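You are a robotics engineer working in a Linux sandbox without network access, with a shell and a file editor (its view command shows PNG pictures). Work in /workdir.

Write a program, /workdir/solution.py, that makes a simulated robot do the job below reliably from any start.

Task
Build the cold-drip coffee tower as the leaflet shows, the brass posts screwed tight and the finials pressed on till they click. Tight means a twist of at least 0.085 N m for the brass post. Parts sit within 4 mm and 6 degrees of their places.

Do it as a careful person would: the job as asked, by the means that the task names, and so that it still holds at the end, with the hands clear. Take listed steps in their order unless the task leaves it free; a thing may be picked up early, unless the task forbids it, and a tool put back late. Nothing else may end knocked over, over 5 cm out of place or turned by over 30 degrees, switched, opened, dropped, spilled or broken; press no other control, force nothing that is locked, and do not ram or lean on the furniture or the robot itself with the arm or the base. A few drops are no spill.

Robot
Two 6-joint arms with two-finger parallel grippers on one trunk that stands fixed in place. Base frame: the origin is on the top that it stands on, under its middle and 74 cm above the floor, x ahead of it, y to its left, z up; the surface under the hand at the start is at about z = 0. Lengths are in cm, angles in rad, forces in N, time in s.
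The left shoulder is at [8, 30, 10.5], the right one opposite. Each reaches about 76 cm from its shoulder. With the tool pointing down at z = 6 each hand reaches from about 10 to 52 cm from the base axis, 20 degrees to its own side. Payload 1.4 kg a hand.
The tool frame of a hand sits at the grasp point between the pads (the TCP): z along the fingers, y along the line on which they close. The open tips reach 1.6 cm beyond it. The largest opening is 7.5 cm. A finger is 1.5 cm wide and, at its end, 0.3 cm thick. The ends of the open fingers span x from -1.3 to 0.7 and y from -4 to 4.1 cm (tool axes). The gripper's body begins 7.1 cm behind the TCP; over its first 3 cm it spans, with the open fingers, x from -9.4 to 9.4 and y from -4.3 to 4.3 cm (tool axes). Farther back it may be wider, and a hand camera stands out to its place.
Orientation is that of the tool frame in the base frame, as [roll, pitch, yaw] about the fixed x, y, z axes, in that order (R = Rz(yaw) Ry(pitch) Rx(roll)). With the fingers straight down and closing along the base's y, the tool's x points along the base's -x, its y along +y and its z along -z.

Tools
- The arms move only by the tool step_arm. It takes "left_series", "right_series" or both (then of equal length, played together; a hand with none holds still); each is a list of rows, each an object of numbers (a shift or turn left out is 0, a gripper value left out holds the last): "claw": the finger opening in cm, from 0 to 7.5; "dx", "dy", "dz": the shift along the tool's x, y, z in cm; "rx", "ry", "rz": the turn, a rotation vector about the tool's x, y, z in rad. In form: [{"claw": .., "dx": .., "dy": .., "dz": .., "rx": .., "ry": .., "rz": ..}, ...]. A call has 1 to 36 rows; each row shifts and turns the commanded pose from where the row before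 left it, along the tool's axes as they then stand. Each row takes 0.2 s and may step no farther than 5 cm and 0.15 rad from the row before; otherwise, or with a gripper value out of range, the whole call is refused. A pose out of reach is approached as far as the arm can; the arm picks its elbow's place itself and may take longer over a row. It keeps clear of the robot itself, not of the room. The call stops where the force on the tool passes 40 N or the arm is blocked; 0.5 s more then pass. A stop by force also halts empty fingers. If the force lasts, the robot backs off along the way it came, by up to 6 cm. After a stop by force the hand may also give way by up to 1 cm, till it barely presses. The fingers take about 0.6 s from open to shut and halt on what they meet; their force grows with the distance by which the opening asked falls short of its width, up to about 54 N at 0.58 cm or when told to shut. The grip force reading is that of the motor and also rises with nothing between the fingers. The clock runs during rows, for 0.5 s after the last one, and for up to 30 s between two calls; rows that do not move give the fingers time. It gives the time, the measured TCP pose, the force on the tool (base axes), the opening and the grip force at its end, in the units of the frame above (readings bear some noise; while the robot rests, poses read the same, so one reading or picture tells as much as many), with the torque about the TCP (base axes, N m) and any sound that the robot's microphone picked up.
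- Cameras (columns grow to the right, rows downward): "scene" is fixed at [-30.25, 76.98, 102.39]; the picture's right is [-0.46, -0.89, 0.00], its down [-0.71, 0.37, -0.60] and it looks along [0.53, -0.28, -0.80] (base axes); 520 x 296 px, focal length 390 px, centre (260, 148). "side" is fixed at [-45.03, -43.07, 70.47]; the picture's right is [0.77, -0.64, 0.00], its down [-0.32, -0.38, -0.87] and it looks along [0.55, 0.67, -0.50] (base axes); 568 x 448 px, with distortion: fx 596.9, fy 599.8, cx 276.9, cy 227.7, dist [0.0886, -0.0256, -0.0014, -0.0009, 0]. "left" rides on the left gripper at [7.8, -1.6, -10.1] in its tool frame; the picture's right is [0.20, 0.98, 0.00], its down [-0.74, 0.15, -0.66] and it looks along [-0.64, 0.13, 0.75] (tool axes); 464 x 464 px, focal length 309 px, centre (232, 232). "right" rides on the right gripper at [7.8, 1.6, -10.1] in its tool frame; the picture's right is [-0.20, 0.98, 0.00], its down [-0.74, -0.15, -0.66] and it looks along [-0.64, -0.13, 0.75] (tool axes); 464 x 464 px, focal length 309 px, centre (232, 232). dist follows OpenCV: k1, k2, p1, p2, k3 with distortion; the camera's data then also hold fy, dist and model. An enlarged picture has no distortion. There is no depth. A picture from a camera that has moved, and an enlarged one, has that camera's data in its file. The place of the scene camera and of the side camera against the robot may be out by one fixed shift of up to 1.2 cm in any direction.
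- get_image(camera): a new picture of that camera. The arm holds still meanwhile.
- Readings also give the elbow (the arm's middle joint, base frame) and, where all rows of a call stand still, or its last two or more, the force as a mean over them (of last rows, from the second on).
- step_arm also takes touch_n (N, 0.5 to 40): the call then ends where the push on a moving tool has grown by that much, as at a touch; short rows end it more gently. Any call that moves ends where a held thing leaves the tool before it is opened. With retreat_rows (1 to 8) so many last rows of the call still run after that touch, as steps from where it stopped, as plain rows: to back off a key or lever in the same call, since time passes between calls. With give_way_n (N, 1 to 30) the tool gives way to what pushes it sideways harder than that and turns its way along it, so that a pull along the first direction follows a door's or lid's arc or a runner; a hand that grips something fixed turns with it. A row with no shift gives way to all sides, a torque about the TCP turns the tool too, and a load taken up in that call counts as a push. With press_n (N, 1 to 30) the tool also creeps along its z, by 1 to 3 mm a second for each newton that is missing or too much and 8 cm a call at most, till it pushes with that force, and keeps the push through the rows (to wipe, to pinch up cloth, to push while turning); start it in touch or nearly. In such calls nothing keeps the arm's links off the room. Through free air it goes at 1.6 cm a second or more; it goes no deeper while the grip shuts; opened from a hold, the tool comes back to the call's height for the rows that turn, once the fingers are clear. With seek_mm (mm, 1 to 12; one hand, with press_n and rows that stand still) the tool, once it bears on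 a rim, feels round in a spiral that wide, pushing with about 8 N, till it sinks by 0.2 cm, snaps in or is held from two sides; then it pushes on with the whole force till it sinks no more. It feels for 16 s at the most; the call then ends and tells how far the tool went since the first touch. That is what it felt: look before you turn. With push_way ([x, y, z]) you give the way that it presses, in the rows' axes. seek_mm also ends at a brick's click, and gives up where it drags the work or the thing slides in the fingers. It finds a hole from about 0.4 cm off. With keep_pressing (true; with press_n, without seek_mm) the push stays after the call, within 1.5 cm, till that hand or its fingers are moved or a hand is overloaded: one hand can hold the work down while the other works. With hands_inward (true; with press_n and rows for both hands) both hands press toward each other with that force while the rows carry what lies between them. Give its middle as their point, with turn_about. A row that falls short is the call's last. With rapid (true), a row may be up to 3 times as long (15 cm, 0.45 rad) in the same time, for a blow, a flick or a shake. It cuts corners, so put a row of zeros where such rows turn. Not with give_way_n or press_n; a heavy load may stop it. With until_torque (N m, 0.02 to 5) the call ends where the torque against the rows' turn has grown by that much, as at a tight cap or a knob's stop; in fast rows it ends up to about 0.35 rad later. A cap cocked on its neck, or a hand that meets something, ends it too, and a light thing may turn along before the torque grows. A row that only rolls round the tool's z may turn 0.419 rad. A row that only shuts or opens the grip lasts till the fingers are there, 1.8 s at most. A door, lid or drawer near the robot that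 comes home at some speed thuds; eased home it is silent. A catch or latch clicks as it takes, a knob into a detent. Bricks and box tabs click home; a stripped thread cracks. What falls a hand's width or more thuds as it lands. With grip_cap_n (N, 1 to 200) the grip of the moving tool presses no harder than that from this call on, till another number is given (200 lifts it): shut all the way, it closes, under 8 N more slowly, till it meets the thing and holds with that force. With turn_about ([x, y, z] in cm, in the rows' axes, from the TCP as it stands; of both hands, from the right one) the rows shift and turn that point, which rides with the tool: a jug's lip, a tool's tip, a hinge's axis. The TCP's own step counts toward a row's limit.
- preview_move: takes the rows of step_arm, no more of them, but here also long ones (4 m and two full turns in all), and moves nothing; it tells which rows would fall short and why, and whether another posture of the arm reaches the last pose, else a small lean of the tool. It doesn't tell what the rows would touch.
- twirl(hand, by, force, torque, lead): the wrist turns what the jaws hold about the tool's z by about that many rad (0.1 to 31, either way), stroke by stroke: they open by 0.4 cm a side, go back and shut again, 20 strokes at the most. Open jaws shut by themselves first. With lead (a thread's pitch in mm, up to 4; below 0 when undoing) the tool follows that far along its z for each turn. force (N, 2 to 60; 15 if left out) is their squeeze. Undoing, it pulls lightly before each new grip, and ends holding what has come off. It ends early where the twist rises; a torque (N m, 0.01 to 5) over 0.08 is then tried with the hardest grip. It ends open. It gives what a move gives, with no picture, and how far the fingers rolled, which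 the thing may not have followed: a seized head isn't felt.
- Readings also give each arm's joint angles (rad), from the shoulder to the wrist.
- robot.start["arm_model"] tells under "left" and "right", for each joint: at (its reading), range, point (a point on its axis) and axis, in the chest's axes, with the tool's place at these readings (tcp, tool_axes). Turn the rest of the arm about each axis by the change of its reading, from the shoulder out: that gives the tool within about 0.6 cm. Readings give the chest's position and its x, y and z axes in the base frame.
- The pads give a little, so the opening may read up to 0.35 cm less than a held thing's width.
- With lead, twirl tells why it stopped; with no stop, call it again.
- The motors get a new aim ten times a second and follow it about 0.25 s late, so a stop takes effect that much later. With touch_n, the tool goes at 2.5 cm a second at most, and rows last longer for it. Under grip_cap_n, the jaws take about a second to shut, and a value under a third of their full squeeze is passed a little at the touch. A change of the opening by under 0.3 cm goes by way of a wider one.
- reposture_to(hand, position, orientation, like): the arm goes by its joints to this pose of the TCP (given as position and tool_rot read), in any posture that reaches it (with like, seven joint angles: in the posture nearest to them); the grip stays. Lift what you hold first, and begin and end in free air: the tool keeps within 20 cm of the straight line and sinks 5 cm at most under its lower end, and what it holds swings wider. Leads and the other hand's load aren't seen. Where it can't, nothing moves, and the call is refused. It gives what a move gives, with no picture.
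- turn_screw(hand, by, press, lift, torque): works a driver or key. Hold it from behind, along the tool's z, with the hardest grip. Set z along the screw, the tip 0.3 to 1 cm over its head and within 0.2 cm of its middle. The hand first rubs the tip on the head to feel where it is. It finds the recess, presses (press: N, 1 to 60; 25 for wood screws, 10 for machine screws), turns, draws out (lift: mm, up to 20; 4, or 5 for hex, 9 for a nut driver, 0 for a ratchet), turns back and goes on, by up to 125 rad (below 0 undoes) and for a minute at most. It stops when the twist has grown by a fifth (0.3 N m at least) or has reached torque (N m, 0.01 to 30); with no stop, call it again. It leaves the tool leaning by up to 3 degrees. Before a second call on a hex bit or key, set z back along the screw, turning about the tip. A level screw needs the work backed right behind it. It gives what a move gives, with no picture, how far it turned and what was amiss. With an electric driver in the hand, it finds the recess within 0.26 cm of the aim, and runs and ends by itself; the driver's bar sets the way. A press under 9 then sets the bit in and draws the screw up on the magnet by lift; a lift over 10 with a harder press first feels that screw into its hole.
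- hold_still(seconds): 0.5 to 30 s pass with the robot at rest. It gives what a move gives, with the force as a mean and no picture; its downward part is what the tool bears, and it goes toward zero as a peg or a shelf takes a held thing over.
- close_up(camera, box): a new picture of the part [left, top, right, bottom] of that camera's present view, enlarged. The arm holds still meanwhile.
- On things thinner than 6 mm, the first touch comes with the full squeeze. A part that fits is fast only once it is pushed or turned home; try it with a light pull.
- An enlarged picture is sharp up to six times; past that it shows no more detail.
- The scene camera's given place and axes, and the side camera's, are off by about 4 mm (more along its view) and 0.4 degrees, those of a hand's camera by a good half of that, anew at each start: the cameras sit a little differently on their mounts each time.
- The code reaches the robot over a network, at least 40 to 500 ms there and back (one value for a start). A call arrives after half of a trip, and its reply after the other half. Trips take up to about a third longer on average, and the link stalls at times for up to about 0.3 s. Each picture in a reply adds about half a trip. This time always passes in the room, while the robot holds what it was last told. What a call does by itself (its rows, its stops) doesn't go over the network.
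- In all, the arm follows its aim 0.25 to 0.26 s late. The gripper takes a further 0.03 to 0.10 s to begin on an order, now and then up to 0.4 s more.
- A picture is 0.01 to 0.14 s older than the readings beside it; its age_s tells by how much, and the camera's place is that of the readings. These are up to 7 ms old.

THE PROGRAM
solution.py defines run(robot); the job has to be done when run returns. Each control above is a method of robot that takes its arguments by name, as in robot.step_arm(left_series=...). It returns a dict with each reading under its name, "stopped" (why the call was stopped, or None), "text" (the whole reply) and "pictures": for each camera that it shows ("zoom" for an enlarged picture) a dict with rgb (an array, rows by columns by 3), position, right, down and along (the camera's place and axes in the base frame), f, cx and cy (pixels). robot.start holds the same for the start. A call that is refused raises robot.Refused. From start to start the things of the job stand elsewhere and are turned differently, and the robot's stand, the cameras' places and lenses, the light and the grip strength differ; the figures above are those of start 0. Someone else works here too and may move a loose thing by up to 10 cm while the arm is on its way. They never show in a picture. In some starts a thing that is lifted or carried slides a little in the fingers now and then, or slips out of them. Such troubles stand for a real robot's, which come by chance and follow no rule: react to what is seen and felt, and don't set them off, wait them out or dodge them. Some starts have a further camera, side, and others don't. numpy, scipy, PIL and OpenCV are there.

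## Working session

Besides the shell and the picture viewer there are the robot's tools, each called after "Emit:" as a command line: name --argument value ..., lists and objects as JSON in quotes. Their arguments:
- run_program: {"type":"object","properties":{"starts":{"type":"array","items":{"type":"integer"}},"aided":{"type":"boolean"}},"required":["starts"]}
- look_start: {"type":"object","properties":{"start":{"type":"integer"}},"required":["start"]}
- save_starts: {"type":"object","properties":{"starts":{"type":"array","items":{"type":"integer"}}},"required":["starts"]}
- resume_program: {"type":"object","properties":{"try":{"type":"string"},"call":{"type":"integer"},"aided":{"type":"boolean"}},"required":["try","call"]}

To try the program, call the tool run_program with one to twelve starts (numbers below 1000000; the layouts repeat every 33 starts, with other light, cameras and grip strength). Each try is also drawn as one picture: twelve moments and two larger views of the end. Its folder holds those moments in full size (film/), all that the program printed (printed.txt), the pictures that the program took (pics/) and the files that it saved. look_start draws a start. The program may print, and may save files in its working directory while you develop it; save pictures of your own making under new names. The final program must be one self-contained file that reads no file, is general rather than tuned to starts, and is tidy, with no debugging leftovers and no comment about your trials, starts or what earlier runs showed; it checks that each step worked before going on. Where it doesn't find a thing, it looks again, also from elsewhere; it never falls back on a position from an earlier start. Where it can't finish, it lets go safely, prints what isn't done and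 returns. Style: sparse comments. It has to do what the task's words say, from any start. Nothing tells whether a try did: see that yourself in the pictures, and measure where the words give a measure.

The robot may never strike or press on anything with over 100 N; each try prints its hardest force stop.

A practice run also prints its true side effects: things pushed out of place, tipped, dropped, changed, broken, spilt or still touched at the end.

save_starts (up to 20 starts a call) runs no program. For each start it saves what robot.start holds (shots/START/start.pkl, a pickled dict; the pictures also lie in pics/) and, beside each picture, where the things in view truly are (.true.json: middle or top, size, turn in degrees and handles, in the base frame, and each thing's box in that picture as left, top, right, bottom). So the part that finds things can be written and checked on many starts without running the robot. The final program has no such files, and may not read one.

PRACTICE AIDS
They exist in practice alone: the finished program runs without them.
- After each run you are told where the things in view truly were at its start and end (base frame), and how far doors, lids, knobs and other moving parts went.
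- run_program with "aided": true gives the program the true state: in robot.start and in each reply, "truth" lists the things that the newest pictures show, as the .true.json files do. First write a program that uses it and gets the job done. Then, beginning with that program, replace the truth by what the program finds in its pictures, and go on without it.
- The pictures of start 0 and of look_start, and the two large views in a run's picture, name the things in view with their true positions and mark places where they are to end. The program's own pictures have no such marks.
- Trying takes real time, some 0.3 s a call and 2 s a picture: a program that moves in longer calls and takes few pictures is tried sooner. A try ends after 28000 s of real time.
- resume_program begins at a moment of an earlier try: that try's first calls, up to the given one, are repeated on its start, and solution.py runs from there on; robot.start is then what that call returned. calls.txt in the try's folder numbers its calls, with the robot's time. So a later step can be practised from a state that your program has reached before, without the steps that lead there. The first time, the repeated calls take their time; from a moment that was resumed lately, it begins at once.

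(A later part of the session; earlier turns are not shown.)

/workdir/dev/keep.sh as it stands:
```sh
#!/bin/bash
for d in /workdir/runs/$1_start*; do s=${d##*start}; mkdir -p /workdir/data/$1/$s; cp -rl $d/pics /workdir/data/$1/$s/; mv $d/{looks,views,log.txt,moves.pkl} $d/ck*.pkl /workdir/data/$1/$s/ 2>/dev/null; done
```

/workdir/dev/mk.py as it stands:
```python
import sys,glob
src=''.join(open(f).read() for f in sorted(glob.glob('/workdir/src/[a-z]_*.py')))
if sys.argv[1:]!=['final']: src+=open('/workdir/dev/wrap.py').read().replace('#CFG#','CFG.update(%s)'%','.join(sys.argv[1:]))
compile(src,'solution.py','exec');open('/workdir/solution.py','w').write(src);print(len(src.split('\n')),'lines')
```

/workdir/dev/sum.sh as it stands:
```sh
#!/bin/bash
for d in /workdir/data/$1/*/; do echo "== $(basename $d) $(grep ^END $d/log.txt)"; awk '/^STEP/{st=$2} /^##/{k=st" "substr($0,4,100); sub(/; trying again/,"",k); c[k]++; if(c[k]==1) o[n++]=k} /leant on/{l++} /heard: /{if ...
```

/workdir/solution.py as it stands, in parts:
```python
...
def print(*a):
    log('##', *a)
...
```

Emit:
run_program --starts '[430,436,428,437,438,440,441,442]' --aided false

```text
start 430: the program ran to its end; ended at 2076 s after 1068 calls; force stops 0; side effects: none; picture: runs/042_start430/film.png
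truly, at the start (base frame, cm): tall glass beaker middle [50.5, 21.7, 3.7], turned -16.0 degrees; beaker collar middle [22.2, -13.9, 0.9], turned -6.0 degrees; narrow coffee glass middle [56.7, 0.0, 3.3], turned 110.0 degrees; stemmed steel filter middle [21.0, 4.4, 1.9], turned -23.0 degrees; steel drip spreader middle [47.9, -22.6, 0.9], turned 9.0 degrees; wide water glass middle [10.4, 1.0, 3.6], turned -130.0 degrees; wooden water lid middle [42.9, 1.1, 0.9], turned 125.0 degrees; brass drip valve middle [29.4, 50.7, 5.8], turned -91.0 degrees; round deck middle [44.1, 37.7, 1.9], turned -94.0 degrees; round deck middle [45.1, 54.7, 1.9], turned -94.0 degrees; black post middle [26.2, 33.3, 6.3], turned -91.0 degrees; black post middle [26.3, 38.8, 6.3], turned -91.0 degrees; black post middle [26.5, 44.3, 6.3], turned -91.0 degrees; brass post middle [31.8, 33.2, 6.7], turned -91.0 degrees; brass post middle [31.9, 38.7, 6.7], turned -91.0 degrees; brass finial middle [15.0, 19.3, 1.1], turned 8.0 degrees
truly, at the end (base frame, cm): tall glass beaker middle [35.9, 16.5, 4.9], turned -5.0 degrees; beaker collar middle [35.9, 16.5, 8.8], turned 15.0 degrees; narrow coffee glass middle [36.2, 16.5, 14.3], turned 99.0 degrees; stemmed steel filter middle [36.0, 16.5, 14.9], turned 7.0 degrees; steel drip spreader middle [36.1, 16.6, 17.8], turned 64.0 degrees; wide water glass middle [36.1, 16.5, 24.4], turned -11.0 degrees; wooden water lid middle [36.0, 16.5, 28.2], turned 109.0 degrees; brass drip valve middle [36.1, 16.4, 25.8], turned -148.0 degrees; round deck middle [36.1, 16.5, 21.9], turned -94.0 degrees; round deck middle [36.1, 16.5, 12.1], turned 145.0 degrees; black post middle [33.7, 21.4, 18.1], turned 172.0 degrees; black post middle [41.5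, 16.0, 18.1], turned -160.0 degrees; black post middle [32.9, 11.9, 18.1], turned -154.0 degrees; brass post middle [41.4, 16.0, 8.3], turned -124.0 degrees; brass finial middle [33.7, 21.4, 23.6], turned -61.0 degrees; brass post middle [32.8, 11.9, 8.3], turned -50.0 degrees
steps 19 calls 1068 pics 265 cpu 157

start 436: the program ran to its end; ended at 1301 s after 706 calls; force stops 0; side effects: none; picture: runs/042_start436/film.png
truly, at the start (base frame, cm): tall glass beaker middle [39.4, 14.0, 3.7], turned 77.0 degrees; beaker collar middle [46.9, 22.5, 0.9], turned -89.0 degrees; narrow coffee glass middle [28.4, 12.2, 3.3], turned 41.0 degrees; stemmed steel filter middle [18.2, 13.2, 1.9], turned 82.0 degrees; steel drip spreader middle [56.7, 18.9, 0.9], turned -63.0 degrees; wide water glass middle [20.0, 27.2, 3.6], turned 38.0 degrees; wooden water lid middle [32.7, -3.4, 0.9], turned 166.0 degrees; brass drip valve middle [28.7, 74.4, 5.8], turned -90.0 degrees; round deck middle [44.5, 55.5, 1.9], turned -89.0 degrees; round deck middle [44.2, 72.5, 1.9], turned -89.0 degrees; black post middle [26.0, 56.9, 6.3], turned -90.0 degrees; black post middle [26.0, 62.4, 6.3], turned -90.0 degrees; black post middle [26.0, 67.9, 6.3], turned -90.0 degrees; brass post middle [31.6, 56.9, 6.7], turned -90.0 degrees; brass finial middle [11.0, 40.1, 1.1], turned -26.0 degrees; brass post middle [31.6, 62.4, 6.7], turned -90.0 degrees
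truly, at the end (base frame, cm): tall glass beaker middle [36.5, 37.0, 4.9], turned 101.0 degrees; beaker collar middle [36.5, 37.0, 8.8], turned -35.0 degrees; narrow coffee glass middle [36.4, 37.0, 14.3], turned 95.0 degrees; stemmed steel filter middle [36.3, 37.0, 14.9], turned -177.0 degrees; steel drip spreader middle [36.5, 37.0, 17.8], turned -39.0 degrees; wide water glass middle [36.6, 37.0, 24.4], turned 19.0 degrees; wooden water lid middle [36.6, 37.0, 28.2], turned -105.0 degrees; brass drip valve middle [36.6, 37.1, 25.8], turned -132.0 degrees; round deck middle [36.4, 37.0, 12.1], turned -90.0 degrees; round deck middle [36.6, 37.0, 21.9], turned -90.0 degrees; black post middle [42.0, 37.0, 18.1], turned -132.0 degrees; black post middle [33.7, 41.8, 18.1], turned -126.0 degrees; black post middle [33.7, 32.2, 18.1], turned -136.0 degrees; brass post middle [41.9, 37.0, 8.3], turned -102.0 degrees; brass finial middle [33.7, 32.2, 23.6], turned 57.0 degrees; brass post middle [33.7, 41.8, 8.3], turned -138.0 degrees
steps 19 calls 706 pics 163 cpu 107

start 428: the program ran to its end; ended at 1407 s after 710 calls; force stops 0; side effects: none; picture: runs/042_start428/film.png
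truly, at the start (base frame, cm): tall glass beaker middle [2.3, -14.7, 3.7], turned 80.0 degrees; beaker collar middle [61.6, -23.5, 0.9], turned -124.0 degrees; narrow coffee glass middle [51.8, -6.9, 3.3], turned 66.0 degrees; stemmed steel filter middle [45.1, -20.1, 1.9], turned -167.0 degrees; steel drip spreader middle [21.6, -14.9, 0.9], turned -76.0 degrees; wide water glass middle [21.1, -43.7, 3.6], turned 1.0 degrees; wooden water lid middle [37.8, -17.8, 0.9], turned -176.0 degrees; brass drip valve middle [22.8, 28.8, 5.8], turned -90.0 degrees; round deck middle [43.1, 19.9, 1.9], turned -85.0 degrees; round deck middle [41.6, 36.8, 1.9], turned -85.0 degrees; black post middle [19.9, 11.4, 6.3], turned -90.0 degrees; black post middle [19.9, 16.9, 6.3], turned -90.0 degrees; black post middle [19.9, 22.3, 6.3], turned -90.0 degrees; brass post middle [25.5, 11.3, 6.7], turned -90.0 degrees; brass post middle [25.5, 16.8, 6.7], turned -90.0 degrees; brass finial middle [21.9, 0.3, 1.1], turned -58.0 degrees
truly, at the end (base frame, cm): tall glass beaker middle [36.4, -3.1, 4.9], turned 24.0 degrees; beaker collar middle [36.4, -3.1, 8.8], turned -155.0 degrees; narrow coffee glass middle [36.5, -3.0, 14.3], turned 48.0 degrees; stemmed steel filter middle [36.5, -2.9, 14.9], turned -143.0 degrees; wide water glass middle [36.7, -3.0, 24.4], turned 121.0 degrees; wooden water lid middle [36.8, -3.0, 28.2], turned -170.0 degrees; brass drip valve middle [36.7, -3.0, 25.8], turned -89.0 degrees; round deck middle [36.5, -3.0, 12.1], turned -89.0 degrees; round deck middle [36.6, -3.1, 21.9], turned -89.0 degrees; black post middle [42.1, -3.0, 18.1], turned -125.0 degrees; black post middle [33.8, -7.9, 18.1], turned -125.0 degrees; black post middle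 [33.7, 1.7, 18.1], turned -65.0 degrees; brass post middle [33.8, -7.8, 8.3], turned 134.0 degrees; brass post middle [42.0, -3.0, 8.3], turned -131.0 degrees; brass finial middle [42.1, -3.0, 23.6], turned -22.0 degrees; brass post middle [33.7, 1.7, 8.3], turned -113.0 degrees
steps 19 calls 710 pics 162 cpu 164

start 437: the program ran to its end; ended at 1132 s after 676 calls; force stops 0; side effects: none; picture: runs/042_start437/film.png
truly, at the start (base frame, cm): tall glass beaker middle [52.0, 24.1, 3.7], turned -104.0 degrees; beaker collar middle [22.9, 28.1, 0.9], turned 100.0 degrees; narrow coffee glass middle [38.1, -15.0, 3.3], turned -60.0 degrees; stemmed steel filter middle [12.5, 21.8, 1.9], turned 176.0 degrees; steel drip spreader middle [18.7, -12.6, 0.9], turned -151.0 degrees; wide water glass middle [11.7, 8.4, 3.6], turned 168.0 degrees; wooden water lid middle [49.5, 3.8, 0.9], turned 120.0 degrees; brass drip valve middle [26.2, 63.1, 5.8], turned -93.0 degrees; round deck middle [40.8, 46.4, 1.9], turned -97.0 degrees; round deck middle [42.8, 63.3, 1.9], turned -97.0 degrees; black post middle [22.6, 45.8, 6.3], turned -93.0 degrees; black post middle [22.8, 51.3, 6.3], turned -93.0 degrees; black post middle [23.1, 56.8, 6.3], turned -93.0 degrees; brass post middle [28.2, 45.5, 6.7], turned -93.0 degrees; brass finial middle [10.7, 45.0, 1.1], turned 49.0 degrees; brass post middle [28.4, 51.0, 6.7], turned -93.0 degrees
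truly, at the end (base frame, cm): tall glass beaker middle [36.5, 27.0, 4.9], turned -78.0 degrees; beaker collar middle [36.5, 27.0, 8.8], turned 82.0 degrees; narrow coffee glass middle [36.3, 26.9, 14.3], turned -20.0 degrees; stemmed steel filter middle [36.3, 26.9, 14.9], turned -179.0 degrees; steel drip spreader middle [36.4, 27.0, 17.8], turned -73.0 degrees; wide water glass middle [36.5, 26.9, 24.4], turned -132.0 degrees; wooden water lid middle [36.4, 26.9, 28.2], turned 144.0 degrees; brass drip valve middle [36.5, 27.0, 25.8], turned -162.0 degrees; round deck middle [36.4, 26.9, 12.1], turned -90.0 degrees; round deck middle [36.6, 27.0, 21.9], turned -90.0 degrees; black post middle [42.0, 27.0, 18.1], turned -139.0 degrees; black post middle [33.7, 22.2, 18.1], turned -175.0 degrees; black post middle [33.8, 31.7, 18.1], turned -162.0 degrees; brass post middle [42.0, 27.0, 8.3], turned -114.0 degrees; brass finial middle [33.7, 22.2, 23.6], turned -78.0 degrees; brass post middle [33.7, 22.2, 8.3], turned -174.0 degrees
steps 19 calls 676 pics 163 cpu 98

start 438: the program ran to its end; ended at 1069 s after 606 calls; force stops 0; side effects: none; picture: runs/042_start438/film.png
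truly, at the start (base frame, cm): tall glass beaker middle [21.8, 10.2, 3.7], turned 11.0 degrees; beaker collar middle [20.3, 31.2, 0.9], turned -24.0 degrees; narrow coffee glass middle [57.0, 9.5, 3.3], turned -36.0 degrees; stemmed steel filter middle [19.8, -10.7, 1.9], turned -83.0 degrees; steel drip spreader middle [10.7, -0.8, 0.9], turned -83.0 degrees; wide water glass middle [47.8, 12.5, 3.6], turned 108.0 degrees; wooden water lid middle [34.2, -12.9, 0.9], turned -31.0 degrees; brass drip valve middle [28.1, 63.0, 5.8], turned -107.0 degrees; round deck middle [44.1, 45.4, 1.9], turned -90.0 degrees; round deck middle [44.1, 62.4, 1.9], turned -90.0 degrees; black post middle [20.4, 47.0, 6.3], turned -107.0 degrees; black post middle [22.0, 52.3, 6.3], turned -107.0 degrees; black post middle [23.6, 57.5, 6.3], turned -107.0 degrees; brass post middle [25.8, 45.4, 6.7], turned -107.0 degrees; brass finial middle [47.9, 34.6, 1.1], turned 125.0 degrees; brass post middle [27.4, 50.7, 6.7], turned -107.0 degrees
truly, at the end (base frame, cm): tall glass beaker middle [36.5, 26.9, 4.9], turned 65.0 degrees; beaker collar middle [36.6, 26.9, 8.8], turned -54.0 degrees; narrow coffee glass middle [36.4, 27.0, 14.3], turned -18.0 degrees; stemmed steel filter middle [36.5, 26.9, 14.9], turned -23.0 degrees; steel drip spreader middle [36.5, 27.0, 17.8], turned -6.0 degrees; wide water glass middle [36.4, 27.0, 24.4], turned 96.0 degrees; wooden water lid middle [36.3, 27.0, 28.2], turned 16.0 degrees; brass drip valve middle [36.4, 27.0, 25.8], turned -163.0 degrees; round deck middle [36.4, 26.9, 12.1], turned -90.0 degrees; round deck middle [36.5, 26.9, 21.9], turned -90.0 degrees; black post middle [42.0, 26.9, 18.1], turned -162.0 degrees; black post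 middle [33.8, 22.2, 18.1], turned -180.0 degrees; black post middle [33.8, 31.8, 18.1], turned -162.0 degrees; brass post middle [42.0, 27.0, 8.3], turned -168.0 degrees; brass finial middle [33.8, 31.8, 23.6], turned -169.0 degrees; brass post middle [33.7, 22.2, 8.3], turned -180.0 degrees
steps 19 calls 606 pics 139 cpu 79

start 440: the program ran to its end; ended at 1234 s after 624 calls; force stops 0; side effects: none; picture: runs/042_start440/film.png
truly, at the start (base frame, cm): tall glass beaker middle [51.8, -18.8, 3.7], turned -167.0 degrees; beaker collar middle [19.3, -30.4, 0.9], turned -146.0 degrees; narrow coffee glass middle [59.3, -32.7, 3.3], turned 110.0 degrees; stemmed steel filter middle [47.7, -34.7, 1.9], turned 3.0 degrees; steel drip spreader middle [18.7, -52.3, 0.9], turned 94.0 degrees; wide water glass middle [15.5, -9.6, 3.6], turned 142.0 degrees; wooden water lid middle [39.5, -32.3, 0.9], turned 153.0 degrees; brass drip valve middle [29.5, 19.0, 5.8], turned -97.0 degrees; round deck middle [43.7, 6.0, 1.9], turned -90.0 degrees; round deck middle [43.7, 23.0, 1.9], turned -90.0 degrees; black post middle [24.4, 2.0, 6.3], turned -97.0 degrees; black post middle [25.1, 7.4, 6.3], turned -97.0 degrees; black post middle [25.8, 12.9, 6.3], turned -97.0 degrees; brass post middle [30.0, 1.3, 6.7], turned -97.0 degrees; brass finial middle [26.7, -39.9, 1.1], turned 39.0 degrees; brass post middle [30.7, 6.7, 6.7], turned -97.0 degrees
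truly, at the end (base frame, cm): tall glass beaker middle [36.3, -13.0, 4.9], turned -179.0 degrees; beaker collar middle [36.4, -13.0, 8.8], turned -109.0 degrees; narrow coffee glass middle [36.4, -13.0, 14.3], turned 128.0 degrees; stemmed steel filter middle [36.4, -12.9, 14.9], turned 39.0 degrees; steel drip spreader middle [36.4, -13.0, 17.8], turned 173.0 degrees; wide water glass middle [36.3, -13.0, 24.4], turned 130.0 degrees; wooden water lid middle [36.4, -13.0, 28.2], turned -164.0 degrees; brass drip valve middle [36.3, -12.9, 25.8], turned -132.0 degrees; round deck middle [36.4, -13.0, 12.1], turned -90.0 degrees; round deck middle [36.4, -12.9, 21.9], turned -90.0 degrees; black post middle [42.0, -13.0, 18.1], turned -138.0 degrees; black post middle [33.7, -8.3, 18.1], turned -132.0 degrees; black post middle [33.7, -17.7, 18.1], turned -138.0 degrees; brass post middle [41.9, -13.0, 8.3], turned -138.0 degrees; brass finial middle [42.0, -12.9, 23.6], turned 76.0 degrees; brass post middle [33.7, -8.2, 8.3], turned -120.0 degrees
steps 19 calls 624 pics 145 cpu 84

start 441: the program ran to its end; ended at 1092 s after 648 calls; force stops 0; side effects: none; picture: runs/042_start441/film.png
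truly, at the start (base frame, cm): tall glass beaker middle [38.7, -11.2, 3.7], turned -19.0 degrees; beaker collar middle [19.4, 19.0, 0.9], turned 116.0 degrees; narrow coffee glass middle [58.3, -3.3, 3.3], turned 40.0 degrees; stemmed steel filter middle [13.7, 10.1, 1.9], turned -44.0 degrees; steel drip spreader middle [27.1, -8.2, 0.9], turned 171.0 degrees; wide water glass middle [52.4, 8.4, 3.6], turned -33.0 degrees; wooden water lid middle [18.6, -20.6, 0.9], turned 41.0 degrees; brass drip valve middle [28.9, 50.1, 5.8], turned -93.0 degrees; round deck middle [43.1, 34.6, 1.9], turned -89.0 degrees; round deck middle [42.8, 51.6, 1.9], turned -89.0 degrees; black post middle [25.3, 32.7, 6.3], turned -93.0 degrees; black post middle [25.6, 38.2, 6.3], turned -93.0 degrees; black post middle [25.8, 43.7, 6.3], turned -93.0 degrees; brass post middle [30.9, 32.5, 6.7], turned -93.0 degrees; brass finial middle [11.1, 49.3, 1.1], turned -43.0 degrees; brass post middle [31.2, 38.0, 6.7], turned -93.0 degrees
truly, at the end (base frame, cm): tall glass beaker middle [36.6, 17.0, 4.9], turned 59.0 degrees; beaker collar middle [36.5, 17.1, 8.8], turned 134.0 degrees; narrow coffee glass middle [36.4, 16.9, 14.3], turned 52.0 degrees; stemmed steel filter middle [36.4, 16.9, 14.9], turned -39.0 degrees; steel drip spreader middle [36.4, 17.0, 17.8], turned -147.0 degrees; wide water glass middle [36.5, 16.9, 24.4], turned -36.0 degrees; wooden water lid middle [36.5, 16.9, 28.2], turned 101.0 degrees; brass drip valve middle [36.5, 16.8, 25.8], turned -151.0 degrees; round deck middle [36.6, 16.9, 21.9], turned -90.0 degrees; round deck middle [36.4, 17.0, 12.1], turned 149.0 degrees; black post middle [42.1, 17.0, 18.1], turned -138.0 degrees; black post middle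 [33.8, 12.3, 18.1], turned -144.0 degrees; black post middle [33.8, 21.8, 18.1], turned -156.0 degrees; brass post middle [42.0, 17.0, 8.3], turned -120.0 degrees; brass finial middle [42.1, 17.0, 23.6], turned -141.0 degrees; brass post middle [33.7, 12.2, 8.3], turned -144.0 degrees
steps 19 calls 648 pics 152 cpu 92

start 442: the program ran to its end; ended at 1231 s after 635 calls; force stops 0; side effects: none; picture: runs/042_start442/film.png
truly, at the start (base frame, cm): tall glass beaker middle [30.0, 21.4, 3.7], turned -138.0 degrees; beaker collar middle [49.2, 7.9, 0.9], turned 4.0 degrees; narrow coffee glass middle [64.1, 23.1, 3.3], turned -50.0 degrees; stemmed steel filter middle [17.4, 29.1, 1.9], turned -56.0 degrees; steel drip spreader middle [35.2, -1.5, 0.9], turned 7.0 degrees; wide water glass middle [12.9, 17.9, 3.6], turned -123.0 degrees; wooden water lid middle [21.5, 0.1, 0.9], turned -80.0 degrees; brass drip valve middle [25.6, 72.5, 5.8], turned -88.0 degrees; round deck middle [40.8, 56.8, 1.9], turned -88.0 degrees; round deck middle [40.2, 73.8, 1.9], turned -88.0 degrees; black post middle [23.3, 54.9, 6.3], turned -88.0 degrees; black post middle [23.1, 60.4, 6.3], turned -88.0 degrees; black post middle [23.0, 65.9, 6.3], turned -88.0 degrees; brass post middle [28.9, 55.1, 6.7], turned -88.0 degrees; brass finial middle [40.4, 24.9, 1.1], turned -109.0 degrees; brass post middle [28.7, 60.6, 6.7], turned -88.0 degrees
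truly, at the end (base frame, cm): tall glass beaker middle [36.5, 36.9, 4.9], turned -120.0 degrees; beaker collar middle [36.5, 36.9, 8.8], turned 64.0 degrees; narrow coffee glass middle [36.4, 37.0, 14.3], turned -32.0 degrees; stemmed steel filter middle [36.5, 36.9, 14.9], turned -79.0 degrees; steel drip spreader middle [36.4, 37.0, 17.8], turned 67.0 degrees; wide water glass middle [36.5, 37.0, 24.4], turned -86.0 degrees; wooden water lid middle [36.5, 36.9, 28.2], turned -13.0 degrees; brass drip valve middle [36.5, 37.0, 25.8], turned -144.0 degrees; round deck middle [36.4, 36.9, 12.1], turned -90.0 degrees; round deck middle [36.6, 37.0, 21.9], turned -90.0 degrees; black post middle [42.0, 37.0, 18.1], turned -132.0 degrees; black post middle [33.7, 41.8, 18.1], turned -126.0 degrees; black post middle [33.8, 32.2, 18.1], turned -132.0 degrees; brass post middle [41.9, 37.0, 8.3], turned -101.0 degrees; brass finial middle [33.7, 41.8, 23.6], turned -109.0 degrees; brass post middle [33.7, 41.7, 8.3], turned -139.0 degrees
steps 19 calls 635 pics 149 cpu 86
```

```bash
cd /workdir && export OMP_NUM_THREADS=1 && bash dev/keep.sh 042; bash dev/sum.sh 042 | cut -c1-260; cp -r src src_bak_042
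```

```text
== 428 END 19 calls 710 t 1407.0 cpu 164
   1x 4 the collar slipped out of the fingers
   3x 4 no way to carry the collar
   leant 0  [4 thud ]
== 430 END 19 calls 1068 t 2076.2 cpu 157
   1x 1 the brass slipped out of the fingers
   1x 1 the brass has to be set down in another way
   1x 5 the deck slipped out of the fingers
   2x 6 the narrow is not where it was
   1x 9 the black does not go in
   2x 9 the black does not sit in its place
   1x 9 the black has to be taken anew
== 436 END 19 calls 706 t 1300.8 cpu 107
   1x 2 the brass slipped out of the fingers
   1x 2 no way to carry the brass
   1x 2 the fingers missed the brass
   1x 2 the brass has to be taken anew
   1x 7 the filter slipped out of the fingers
   leant 0  [7 thud ]
== 437 END 19 calls 676 t 1131.6 cpu 98
   1x 3 the beaker slipped out of the fingers
== 438 END 19 calls 606 t 1069.4 cpu 79
== 440 END 19 calls 624 t 1233.9 cpu 84
   2x 3 the right arm was stopped: out of reach
   1x 6 the narrow has to be taken in another way
== 441 END 19 calls 648 t 1092.4 cpu 92
   1x 5 the deck slipped out of the fingers
== 442 END 19 calls 635 t 1230.9 cpu 86
```

```bash
cd /workdir && for d in runs/042_start* runs/041_start* runs/040_start*; do echo "$d $(stat -c %y $d/film.png 2>/dev/null | cut -c12-19) first $(ls -tr $d/film 2>/dev/null | head -1) $(stat -c %w $d | cut -c12-19)"; done; uptime; nproc; grep -n -B6 -A3 'out of reach' data/042/440/log.txt | cut -c1-200 | head -50
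```

```text
runs/042_start428 00:00:00 first 11_1407s.png 14:35:03
runs/042_start430 00:00:00 first 11_2076s.png 14:35:29
runs/042_start436 00:00:00 first 11_1301s.png 14:35:31
runs/042_start437 00:00:00 first 11_1132s.png 14:35:03
runs/042_start438 00:00:00 first 11_1069s.png 14:35:31
runs/042_start440 00:00:00 first 11_1234s.png 14:35:04
runs/042_start441 00:00:00 first 11_1092s.png 14:35:31
runs/042_start442 00:00:00 first 11_1231s.png 14:35:03
runs/041_start425 00:00:00 first 11_1216s.png 13:23:59
runs/041_start426 00:00:00 first 11_1376s.png 13:24:31
runs/041_start427 00:00:00 first 11_1072s.png 13:24:32
runs/041_start428 00:00:00 first 11_1215s.png 13:24:16
runs/041_start429 00:00:00 first 11_1118s.png 13:23:59
runs/041_start430 00:00:00 first 11_2114s.png 13:24:16
runs/041_start431 00:00:00 first 11_1248s.png 13:23:59
runs/041_start432 00:00:00 first 11_1077s.png 13:24:28
runs/041_start433 00:00:00 first 11_1294s.png 13:24:14
runs/041_start434 00:00:00 first 11_1145s.png 13:24:31
runs/041_start435 00:00:00 first 11_1452s.png 13:23:59
runs/041_start436 00:00:00 first 11_1219s.png 13:24:16
runs/040_start413 00:00:00 first 11_1265s.png 12:45:46
runs/040_start414 00:00:00 first 11_1102s.png 12:44:55
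runs/040_start415 00:00:00 first 11_1161s.png 12:46:54
runs/040_start416 00:00:00 first 11_1289s.png 12:44:56
runs/040_start417 00:00:00 first 11_1232s.png 12:44:56
runs/040_start418 00:00:00 first 11_1115s.png 12:46:53
runs/040_start419 00:00:00 first 11_1061s.png 12:44:56
runs/040_start420 00:00:00 first 11_1085s.png 12:46:52
runs/040_start421 00:00:00 first 11_1180s.png 12:45:50
runs/040_start422 00:00:00 first 11_1132s.png 12:46:49
runs/040_start423 00:00:00 first 11_1140s.png 12:45:45
runs/040_start424 00:00:00 first 11_1129s.png 12:45:55
 15:48:01 up  4:17,  0 users,  load average: 0.42, 0.26, 0.21
2
263-   217 t559 step r n5   [51.4, -18.34, 10.58] F [5.0, 2.0, 1.0] Tz -0.05 w 7.47 0.0  
264-   218 look right f309 cpu0.2 beakeL:0.88/100 narroL:0.76/76 
265-   219 t562 step r n5   [51.38, -18.05, 8.4] F [7.1, 1.7, 0.7] Tz 0.02 w 7.47 0.1  
266-   220 t564 step r n1 claw 0.0 {'grip_cap_n': 25} [51.54, -17.87, 8.66] F [-4.9, -1.1, -3.0] Tz -0.02 w 5.44 22.0  
267-   221 t566 step r n7   [52.76, -17.4, 18.5] F [-6.7, -1.1, -5.8] Tz 0.04 w 5.44 22.0  
268- > set_down St(r beaker h0 lean10 cost2.5 at [ 36.47 -13.06   1.26])
269:   222 t570 step r n15   [37.76, -10.82, 25.46] F [4.3, 2.1, 0.6] Tz 0.05 w 5.44 22.4  right hand out of reach, approached as far as the arm can: row 13 (row 13: joint 4 at its end (1 is at the sh
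270:## the right arm was stopped: out of reach; trying again
271- > set_down St(r beaker h0 lean10 cost2.9 at [ 36.47 -13.06   1.26])
272-   223 t572 step r n3   [34.58, -12.04, 23.74] F [3.5, 2.4, 1.0] Tz 0.04 w 5.44 21.7  
273-   224 look right f309 cpu0.3 baseB:0.92/31 deckL:0.93/59 lidL:0.85/100 beakeH:0.87/89 narroL:0.81/47 filteL:0.84/100 finiaL:0.71/45 brassB:0.78/63 brassB:0.84/89 
274:   225 t573 step r n9   [34.55, -12.03, 23.73] F [3.5, 1.4, 2.0] Tz 0.06 w 5.44 21.9  right hand out of reach, approached as far as the arm can: row 1 (row 1: joint 4 at its end (1 is at the shoul
275:## the right arm was stopped: out of reach; trying again
276- > set_down St(r beaker h0 lean9 cost7.0 at [ 36.47 -13.04   1.26])
277-   226 t574 step r n1   [34.7, -12.01, 23.62] F [2.0, 0.1, -0.3] Tz -0.03 w 5.44 22.0  
278-   227 look right f309 cpu0.3 baseB:0.92/30 deckL:0.93/56 lidL:0.86/100 beakeH:0.87/89 narroL:0.77/48 filteL:0.81/100 finiaL:0.76/36 brassB:0.82/60 brassB:0.86/86 
```

```bash
cd /workdir && export OMP_NUM_THREADS=1 && python dev/mk.py final && cp solution.py final_043.py && python -c "import solution; print(solution.run)" && grep -nE "open\(|pickle|truth|imwrite|import os|log\(" solution.py | grep -v "np.log" ; grep -n "print(" solution.py; diff final_040.py solution.py | grep -c '^[<>]'
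```

```text
2653 lines
<function run at 0x7fd0b0021bc0>
746:# log(red / green), log(blue / green) and log(green), each against the table's: the mean and the spread
2591:                print(f'{trouble}; trying again')
2651:        print(f'Stopped: {trouble}. Not done: {", ".join(steps)}.')
37
```

Emit:
run_program --starts '[443,444,445,446,447,448,449,450,451,452]' --aided false

```text
start 443: the program ran to its end; ended at 1667 s after 965 calls; force stops 0; side effects: none; picture: runs/043_start443/film.png
truly, at the start (base frame, cm): tall glass beaker middle [42.3, -1.9, 3.7], turned 118.0 degrees; beaker collar middle [13.6, -9.6, 0.9], turned -100.0 degrees; narrow coffee glass middle [11.4, 6.4, 3.3], turned 170.0 degrees; stemmed steel filter middle [51.1, -13.6, 1.9], turned 55.0 degrees; steel drip spreader middle [33.7, -18.2, 0.9], turned 115.0 degrees; wide water glass middle [51.9, 5.6, 3.6], turned 35.0 degrees; wooden water lid middle [32.3, -1.6, 0.9], turned -33.0 degrees; brass drip valve middle [20.4, 51.3, 5.8], turned -75.0 degrees; round deck middle [41.2, 38.8, 1.9], turned -96.0 degrees; round deck middle [43.0, 55.7, 1.9], turned -96.0 degrees; black post middle [22.2, 33.6, 6.3], turned -75.0 degrees; black post middle [20.8, 38.9, 6.3], turned -75.0 degrees; black post middle [19.4, 44.3, 6.3], turned -75.0 degrees; brass post middle [27.6, 35.1, 6.7], turned -75.0 degrees; brass finial middle [48.0, 15.5, 1.1], turned 44.0 degrees; brass post middle [26.2, 40.4, 6.7], turned -75.0 degrees
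truly, at the end (base frame, cm): tall glass beaker middle [36.4, 17.0, 4.9], turned 54.0 degrees; narrow coffee glass middle [36.2, 17.0, 14.3], turned -134.0 degrees; steel drip spreader middle [36.3, 17.0, 17.8], turned 163.0 degrees; wide water glass middle [36.6, 17.0, 24.4], turned 35.0 degrees; wooden water lid middle [36.6, 17.1, 28.2], turned 21.0 degrees; brass drip valve middle [36.6, 17.0, 25.8], turned -156.0 degrees; round deck middle [36.3, 17.0, 12.1], turned -90.0 degrees; round deck middle [36.6, 17.0, 21.9], turned 150.0 degrees; black post middle [42.0, 17.0, 18.1], turned -132.0 degrees; black post middle [33.7, 12.3, 18.1], turned -149.0 degrees; black post middle [33.7, 21.8, 18.1], turned -156.0 degrees; brass post middle [41.9, 17.0, 8.3], turned -101.0 degrees; brass finial middle [42.0, 17.0, 23.6], turned 49.0 degrees; brass post middle [33.7, 12.3, 8.3], turned -138.0 degrees; brass finial middle [33.7, 21.8, 23.6], turned 152.0 degrees; brass post middle [33.7, 21.8, 8.3], turned -136.0 degrees
the beaker slipped out of the fingers; trying again
the beaker has to be taken in another way; trying again
the beaker has to be taken in another way; trying again
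the beaker has to be taken in another way; trying again
the beaker has to be taken in another way; trying again
the beaker has to be taken in another way; trying again
the beaker has to be taken in another way; trying again
the beaker has to be taken in another way; trying again
the beaker is not where it was; trying again
the beaker is not where it was; trying again
no way to carry the beaker; trying again
no way to carry the beaker; trying again
no way to carry the beaker; trying again
the finial slipped out of the fingers; trying again

start 444: the program ran to its end; ended at 1127 s after 660 calls; force stops 0; side effects: none; picture: runs/043_start444/film.png
truly, at the start (base frame, cm): tall glass beaker middle [37.6, -14.7, 3.7], turned 21.0 degrees; beaker collar middle [21.6, 20.4, 0.9], turned 67.0 degrees; narrow coffee glass middle [26.6, -15.9, 3.3], turned -179.0 degrees; stemmed steel filter middle [0.1, 15.3, 1.9], turned -109.0 degrees; steel drip spreader middle [0.1, -13.9, 0.9], turned 64.0 degrees; wide water glass middle [24.4, 7.4, 3.6], turned 159.0 degrees; wooden water lid middle [18.1, -7.3, 0.9], turned -70.0 degrees; brass drip valve middle [53.0, 44.8, 5.8], turned -129.0 degrees; round deck middle [55.8, 22.0, 1.9], turned -130.0 degrees; round deck middle [66.8, 34.9, 1.9], turned -130.0 degrees; black post middle [39.8, 32.9, 6.3], turned -129.0 degrees; black post middle [43.3, 37.2, 6.3], turned -129.0 degrees; black post middle [46.7, 41.5, 6.3], turned -129.0 degrees; brass post middle [44.2, 29.4, 6.7], turned -129.0 degrees; brass finial middle [36.5, -2.7, 1.1], turned -179.0 degrees; brass post middle [47.6, 33.7, 6.7], turned -129.0 degrees
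truly, at the end (base frame, cm): tall glass beaker middle [37.8, 14.5, 4.9], turned 106.0 degrees; beaker collar middle [37.8, 14.5, 8.8], turned 40.0 degrees; narrow coffee glass middle [37.7, 14.7, 14.3], turned -140.0 degrees; stemmed steel filter middle [37.8, 14.7, 14.9], turned 33.0 degrees; steel drip spreader middle [37.8, 14.6, 17.8], turned 156.0 degrees; wide water glass middle [37.9, 14.6, 24.4], turned 180.0 degrees; wooden water lid middle [37.8, 14.6, 28.2], turned -25.0 degrees; brass drip valve middle [38.0, 14.5, 25.8], turned -159.0 degrees; round deck middle [37.7, 14.5, 12.1], turned -135.0 degrees; round deck middle [37.9, 14.5, 21.9], turned -135.0 degrees; black post middle [41.8, 10.7, 18.1], turned -159.0 degrees; black post middle [39.3, 19.9, 18.1], turned -159.0 degrees; black post middle [32.6, 13.1, 18.1], turned -171.0 degrees; brass post middle [41.7, 10.7, 8.3], turned -137.0 degrees; brass finial middle [39.3, 19.9, 23.6], turned -176.0 degrees; brass post middle [39.2, 19.9, 8.3], turned -129.0 degrees
the brass post hangs by its pin; trying again
the brass has to be taken anew; trying again

start 445: the program ran to its end; ended at 1218 s after 658 calls; force stops 0; side effects: none; picture: runs/043_start445/film.png
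truly, at the start (base frame, cm): tall glass beaker middle [35.2, -13.0, 3.7], turned -7.0 degrees; beaker collar middle [15.1, -8.9, 0.9], turned 150.0 degrees; narrow coffee glass middle [58.1, -19.3, 3.3], turned -88.0 degrees; stemmed steel filter middle [14.6, -33.2, 1.9], turned 39.0 degrees; steel drip spreader middle [53.6, -30.1, 0.9], turned 49.0 degrees; wide water glass middle [5.0, -15.5, 3.6], turned -41.0 degrees; wooden water lid middle [25.8, -7.5, 0.9], turned -130.0 degrees; brass drip valve middle [28.9, 37.8, 5.8], turned -94.0 degrees; round deck middle [43.7, 26.0, 1.9], turned -90.0 degrees; round deck middle [43.7, 43.0, 1.9], turned -90.0 degrees; black post middle [24.8, 20.6, 6.3], turned -94.0 degrees; black post middle [25.2, 26.0, 6.3], turned -94.0 degrees; black post middle [25.6, 31.5, 6.3], turned -94.0 degrees; brass post middle [30.4, 20.2, 6.7], turned -94.0 degrees; brass finial middle [43.1, -5.6, 1.1], turned -58.0 degrees; brass post middle [30.8, 25.6, 6.7], turned -94.0 degrees
truly, at the end (base frame, cm): tall glass beaker middle [36.4, 7.0, 4.9], turned 101.0 degrees; beaker collar middle [36.5, 7.0, 8.8], turned -174.0 degrees; narrow coffee glass middle [36.4, 7.0, 14.3], turned -46.0 degrees; stemmed steel filter middle [36.4, 7.1, 14.9], turned 94.0 degrees; steel drip spreader middle [36.5, 7.1, 17.8], turned 84.0 degrees; wide water glass middle [36.6, 7.0, 24.4], turned 19.0 degrees; wooden water lid middle [36.7, 7.1, 28.2], turned -106.0 degrees; brass drip valve middle [36.7, 6.9, 25.8], turned -151.0 degrees; round deck middle [36.4, 7.0, 12.1], turned -90.0 degrees; round deck middle [36.6, 7.0, 21.9], turned 150.0 degrees; black post middle [33.8, 11.8, 18.1], turned -54.0 degrees; black post middle [33.8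, 2.3, 18.1], turned -90.0 degrees; black post middle [42.1, 7.0, 18.1], turned -96.0 degrees; brass post middle [33.8, 11.8, 8.3], turned -100.0 degrees; brass finial middle [33.8, 2.3, 23.6], turned -22.0 degrees; brass post middle [33.8, 2.3, 8.3], turned -126.0 degrees
no way to carry the filter; trying again
no way to carry the filter; trying again
no way to carry the filter; trying again
the filter is not where it was; trying again
the filter is not where it was; trying again

start 446: the program ran to its end; ended at 1141 s after 637 calls; force stops 0; side effects: none; picture: runs/043_start446/film.png
truly, at the start (base frame, cm): tall glass beaker middle [52.0, 16.5, 3.7], turned 117.0 degrees; beaker collar middle [13.1, 16.0, 0.9], turned 65.0 degrees; narrow coffee glass middle [41.1, 9.7, 3.3], turned 24.0 degrees; stemmed steel filter middle [11.4, 5.6, 1.9], turned 98.0 degrees; steel drip spreader middle [40.2, -9.5, 0.9], turned 161.0 degrees; wide water glass middle [16.7, -12.0, 3.6], turned 48.0 degrees; wooden water lid middle [25.9, -0.8, 0.9], turned -29.0 degrees; brass drip valve middle [22.2, 58.5, 5.8], turned -105.0 degrees; round deck middle [42.3, 46.4, 1.9], turned -91.0 degrees; round deck middle [42.5, 63.4, 1.9], turned -91.0 degrees; black post middle [14.9, 42.3, 6.3], turned -105.0 degrees; black post middle [16.3, 47.6, 6.3], turned -105.0 degrees; black post middle [17.8, 52.9, 6.3], turned -105.0 degrees; brass post middle [20.3, 40.8, 6.7], turned -105.0 degrees; brass finial middle [48.2, 36.2, 1.1], turned 37.0 degrees; brass post middle [21.7, 46.1, 6.7], turned -105.0 degrees
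truly, at the end (base frame, cm): tall glass beaker middle [36.4, 26.9, 4.9], turned 142.0 degrees; beaker collar middle [36.5, 26.9, 8.8], turned 107.0 degrees; narrow coffee glass middle [36.3, 27.0, 14.3], turned 43.0 degrees; stemmed steel filter middle [36.2, 27.1, 14.9], turned 167.0 degrees; steel drip spreader middle [36.3, 27.0, 17.8], turned -153.0 degrees; wide water glass middle [36.3, 27.0, 24.4], turned 107.0 degrees; wooden water lid middle [36.3, 26.9, 28.2], turned 25.0 degrees; brass drip valve middle [36.2, 27.0, 25.8], turned -168.0 degrees; round deck middle [36.3, 27.0, 12.1], turned -90.0 degrees; round deck middle [36.4, 27.0, 21.9], turned -90.0 degrees; black post middle [41.9, 27.0, 18.1], turned 174.0 degrees; black post middle [33.6, 22.2, 18.1], turned 168.0 degrees; black post middle [33.7, 31.8, 18.1], turned 180.0 degrees; brass post middle [41.9, 27.0, 8.3], turned -169.0 degrees; brass post middle [33.7, 22.2, 8.3], turned 180.0 degrees; brass finial middle [41.9, 27.0, 23.6], turned -91.0 degrees
the wide is not where it was; trying again

start 447: the program ran to its end; ended at 1104 s after 627 calls; force stops 0; side effects: none; picture: runs/043_start447/film.png
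truly, at the start (base frame, cm): tall glass beaker middle [52.5, 18.1, 3.7], turned 174.0 degrees; beaker collar middle [15.1, -19.8, 0.9], turned 101.0 degrees; narrow coffee glass middle [48.7, -18.2, 3.3], turned 38.0 degrees; stemmed steel filter middle [56.6, 6.9, 1.9], turned 8.0 degrees; steel drip spreader middle [27.5, -23.8, 0.9], turned -111.0 degrees; wide water glass middle [15.2, -1.1, 3.6], turned 173.0 degrees; wooden water lid middle [17.4, 8.5, 0.9], turned 1.0 degrees; brass drip valve middle [28.7, 49.4, 5.8], turned -116.0 degrees; round deck middle [43.7, 36.0, 1.9], turned -90.0 degrees; round deck middle [43.7, 53.0, 1.9], turned -90.0 degrees; black post middle [18.4, 34.9, 6.3], turned -116.0 degrees; black post middle [20.8, 39.9, 6.3], turned -116.0 degrees; black post middle [23.3, 44.8, 6.3], turned -116.0 degrees; brass post middle [23.4, 32.4, 6.7], turned -116.0 degrees; brass finial middle [11.5, 19.9, 1.1], turned -41.0 degrees; brass post middle [25.8, 37.4, 6.7], turned -116.0 degrees
truly, at the end (base frame, cm): tall glass beaker middle [36.5, 17.0, 4.9], turned -147.0 degrees; beaker collar middle [36.6, 16.9, 8.8], turned -175.0 degrees; narrow coffee glass middle [36.5, 17.0, 14.3], turned 80.0 degrees; stemmed steel filter middle [36.6, 16.9, 14.9], turned 3.0 degrees; steel drip spreader middle [36.5, 16.9, 17.8], turned -45.0 degrees; wide water glass middle [36.6, 16.9, 24.4], turned -121.0 degrees; wooden water lid middle [36.7, 16.9, 28.2], turned 54.0 degrees; brass drip valve middle [36.7, 16.9, 25.8], turned 173.0 degrees; round deck middle [36.5, 16.9, 12.1], turned -90.0 degrees; round deck middle [36.6, 16.9, 21.9], turned 150.0 degrees; black post middle [33.8, 21.8, 18.1], turned -175.0 degrees; black post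 middle [42.0, 16.9, 18.1], turned 174.0 degrees; black post middle [33.8, 12.2, 18.1], turned 180.0 degrees; brass post middle [42.0, 17.0, 8.3], turned -114.0 degrees; brass finial middle [33.8, 21.8, 23.6], turned -48.0 degrees; brass post middle [33.7, 12.2, 8.3], turned -150.0 degrees

start 448: the program ran to its end; ended at 1128 s after 651 calls; force stops 0; side effects: none; picture: runs/043_start448/film.png
truly, at the start (base frame, cm): tall glass beaker middle [54.7, -14.5, 3.7], turned -147.0 degrees; beaker collar middle [27.6, -28.2, 0.9], turned -91.0 degrees; narrow coffee glass middle [28.4, -35.2, 3.3], turned -86.0 degrees; stemmed steel filter middle [61.5, -41.9, 1.9], turned -57.0 degrees; steel drip spreader middle [14.5, -45.0, 0.9], turned -89.0 degrees; wide water glass middle [36.4, -31.9, 3.6], turned 168.0 degrees; wooden water lid middle [28.6, -55.3, 0.9], turned 70.0 degrees; brass drip valve middle [24.3, 20.5, 5.8], turned -92.0 degrees; round deck middle [42.5, 10.5, 1.9], turned -81.0 degrees; round deck middle [39.9, 27.3, 1.9], turned -81.0 degrees; black post middle [20.8, 3.2, 6.3], turned -92.0 degrees; black post middle [21.0, 8.7, 6.3], turned -92.0 degrees; black post middle [21.3, 14.2, 6.3], turned -92.0 degrees; brass post middle [26.4, 2.9, 6.7], turned -92.0 degrees; brass finial middle [22.0, -22.9, 1.1], turned 23.0 degrees; brass post middle [26.6, 8.4, 6.7], turned -92.0 degrees
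truly, at the end (base frame, cm): tall glass beaker middle [36.5, -12.9, 4.9], turned -171.0 degrees; beaker collar middle [36.5, -13.0, 8.8], turned -8.0 degrees; narrow coffee glass middle [36.5, -13.0, 14.3], turned -45.0 degrees; stemmed steel filter middle [36.5, -13.0, 14.9], turned -16.0 degrees; steel drip spreader middle [36.5, -12.9, 17.8], turned 31.0 degrees; wide water glass middle [36.6, -13.0, 24.4], turned -143.0 degrees; wooden water lid middle [36.6, -12.8, 28.2], turned 148.0 degrees; brass drip valve middle [36.7, -13.0, 25.8], turned -134.0 degrees; round deck middle [36.6, -12.9, 12.1], turned -91.0 degrees; round deck middle [36.6, -12.9, 21.9], turned -90.0 degrees; black post middle [42.0, -13.0, 18.1], turned -139.0 degrees; black post middle [33.7, -8.2, 18.1], turned -133.0 degrees; black post middle [33.7, -17.7, 18.1], turned -145.0 degrees; brass post middle [42.0, -13.0, 8.3], turned -139.0 degrees; brass finial middle [33.7, -8.2, 23.6], turned 11.0 degrees; brass post middle [33.7, -17.7, 8.3], turned -138.0 degrees
the deck is not where it was; trying again

start 449: the simulator could not run this start; take another

start 450: the program ran to its end; ended at 1378 s after 662 calls; force stops 0; side effects: none; picture: runs/043_start450/film.png
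truly, at the start (base frame, cm): tall glass beaker middle [51.1, -17.3, 3.7], turned 5.0 degrees; beaker collar middle [15.1, -12.7, 0.9], turned -109.0 degrees; narrow coffee glass middle [35.9, -50.2, 3.3], turned -73.0 degrees; stemmed steel filter middle [4.7, -44.1, 1.9], turned -97.0 degrees; steel drip spreader middle [29.7, -23.7, 0.9], turned -171.0 degrees; wide water glass middle [32.6, -34.7, 3.6], turned 80.0 degrees; wooden water lid middle [44.7, -33.3, 0.9], turned -54.0 degrees; brass drip valve middle [23.6, 27.4, 5.8], turned -87.0 degrees; round deck middle [38.7, 12.6, 1.9], turned -92.0 degrees; round deck middle [39.4, 29.6, 1.9], turned -92.0 degrees; black post middle [21.8, 9.8, 6.3], turned -87.0 degrees; black post middle [21.4, 15.3, 6.3], turned -87.0 degrees; black post middle [21.1, 20.8, 6.3], turned -87.0 degrees; brass post middle [27.4, 10.1, 6.7], turned -87.0 degrees; brass finial middle [13.4, -20.8, 1.1], turned 42.0 degrees; brass post middle [27.0, 15.6, 6.7], turned -87.0 degrees
truly, at the end (base frame, cm): tall glass beaker middle [31.6, -7.9, 4.9], turned -13.0 degrees; beaker collar middle [31.6, -8.0, 8.8], turned -109.0 degrees; narrow coffee glass middle [31.6, -8.0, 14.3], turned -1.0 degrees; stemmed steel filter middle [31.6, -8.0, 14.9], turned 65.0 degrees; steel drip spreader middle [31.5, -8.0, 17.8], turned -147.0 degrees; wide water glass middle [31.4, -8.1, 24.4], turned 147.0 degrees; wooden water lid middle [31.6, -8.0, 28.2], turned -10.0 degrees; brass drip valve middle [31.5, -8.0, 25.8], turned -126.0 degrees; round deck middle [31.4, -8.1, 12.1], turned -90.0 degrees; round deck middle [31.5, -8.1, 21.9], turned -90.0 degrees; black post middle [37.0, -8.0, 18.1], turned -120.0 degrees; black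 post middle [28.8, -3.3, 18.1], turned -36.0 degrees; black post middle [28.8, -12.7, 18.1], turned -126.0 degrees; brass post middle [28.8, -12.8, 8.3], turned -126.0 degrees; brass finial middle [28.8, -12.7, 23.6], turned 60.0 degrees; brass post middle [28.8, -3.2, 8.3], turned -119.0 degrees
the finial is not where it was; trying again

start 451: the program ran to its end; ended at 1315 s after 630 calls; force stops 0; side effects: none; picture: runs/043_start451/film.png
truly, at the start (base frame, cm): tall glass beaker middle [18.7, -21.2, 3.7], turned 111.0 degrees; beaker collar middle [17.1, 21.2, 0.9], turned 142.0 degrees; narrow coffee glass middle [59.6, -3.5, 3.3], turned 146.0 degrees; stemmed steel filter middle [26.8, 1.2, 1.9], turned -58.0 degrees; steel drip spreader middle [32.2, -27.3, 0.9], turned 14.0 degrees; wide water glass middle [44.9, -4.9, 3.6], turned 141.0 degrees; wooden water lid middle [33.9, -13.9, 0.9], turned 56.0 degrees; brass drip valve middle [24.2, 49.5, 5.8], turned -99.0 degrees; round deck middle [42.5, 41.4, 1.9], turned -81.0 degrees; round deck middle [39.9, 58.1, 1.9], turned -81.0 degrees; black post middle [18.5, 32.7, 6.3], turned -99.0 degrees; black post middle [19.4, 38.1, 6.3], turned -99.0 degrees; black post middle [20.3, 43.5, 6.3], turned -99.0 degrees; brass post middle [24.1, 31.8, 6.7], turned -99.0 degrees; brass finial middle [50.2, 28.8, 1.1], turned 68.0 degrees; brass post middle [25.0, 37.2, 6.7], turned -99.0 degrees
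truly, at the end (base frame, cm): tall glass beaker middle [36.5, 16.9, 4.9], turned -141.0 degrees; beaker collar middle [36.5, 16.9, 8.8], turned 155.0 degrees; narrow coffee glass middle [36.4, 16.9, 14.3], turned 152.0 degrees; stemmed steel filter middle [36.4, 16.9, 14.9], turned -30.0 degrees; steel drip spreader middle [36.3, 16.8, 17.8], turned 77.0 degrees; wide water glass middle [36.6, 17.0, 24.4], turned 166.0 degrees; wooden water lid middle [36.6, 16.9, 28.2], turned 92.0 degrees; brass drip valve middle [36.6, 17.0, 25.8], turned -168.0 degrees; round deck middle [36.4, 17.0, 12.1], turned -90.0 degrees; round deck middle [36.6, 16.9, 21.9], turned -90.0 degrees; black post middle [33.8, 21.7, 18.1], turned -157.0 degrees; black post middle [33.8, 12.2, 18.1], turned 179.0 degrees; black post middle [42.0, 17.0, 18.1], turned -175.0 degrees; brass post middle [42.0, 17.0, 8.3], turned -126.0 degrees; brass finial middle [33.8, 12.2, 23.6], turned 50.0 degrees; brass post middle [33.7, 12.2, 8.3], turned -138.0 degrees

start 452: the program ran to its end; ended at 1157 s after 635 calls; force stops 0; side effects: none; picture: runs/043_start452/film.png
truly, at the start (base frame, cm): tall glass beaker middle [52.2, 13.6, 3.7], turned -20.0 degrees; beaker collar middle [36.9, -9.0, 0.9], turned -173.0 degrees; narrow coffee glass middle [50.5, 0.3, 3.3], turned -90.0 degrees; stemmed steel filter middle [21.0, 16.6, 1.9], turned 133.0 degrees; steel drip spreader middle [12.4, -9.5, 0.9], turned -10.0 degrees; wide water glass middle [28.3, -0.9, 3.6], turned 88.0 degrees; wooden water lid middle [27.9, -17.7, 0.9], turned -5.0 degrees; brass drip valve middle [26.6, 49.2, 5.8], turned -108.0 degrees; round deck middle [42.8, 35.0, 1.9], turned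 -87.0 degrees; round deck middle [42.0, 52.0, 1.9], turned -87.0 degrees; black post middle [18.5, 33.5, 6.3], turned -108.0 degrees; black post middle [20.2, 38.7, 6.3], turned -108.0 degrees; black post middle [21.9, 44.0, 6.3], turned -108.0 degrees; brass post middle [23.8, 31.8, 6.7], turned -108.0 degrees; brass finial middle [21.0, 24.6, 1.1], turned -92.0 degrees; brass post middle [25.5, 37.0, 6.7], turned -108.0 degrees
truly, at the end (base frame, cm): tall glass beaker middle [36.6, 16.9, 4.9], turned -15.0 degrees; narrow coffee glass middle [36.5, 17.0, 14.3], turned -56.0 degrees; stemmed steel filter middle [36.7, 16.9, 14.9], turned 133.0 degrees; steel drip spreader middle [36.6, 16.9, 17.8], turned 56.0 degrees; wide water glass middle [36.5, 16.9, 24.4], turned 136.0 degrees; wooden water lid middle [36.5, 16.9, 28.2], turned 42.0 degrees; brass drip valve middle [36.6, 16.8, 25.8], turned 179.0 degrees; round deck middle [36.4, 16.9, 12.1], turned -90.0 degrees; round deck middle [36.6, 16.9, 21.9], turned -90.0 degrees; black post middle [33.8, 21.7, 18.1], turned -169.0 degrees; black post middle [42.0, 17.0, 18.1], turned 179.0 degrees; black post middle [33.8, 12.2, 18.1], turned 180.0 degrees; brass post middle [42.0, 17.0, 8.3], turned -108.0 degrees; brass finial middle [33.8, 12.2, 23.6], turned -52.0 degrees; brass post middle [33.7, 12.2, 8.3], turned -144.0 degrees; brass finial middle [42.0, 17.0, 23.6], turned -83.0 degrees
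the narrow is not where it was; trying again
```

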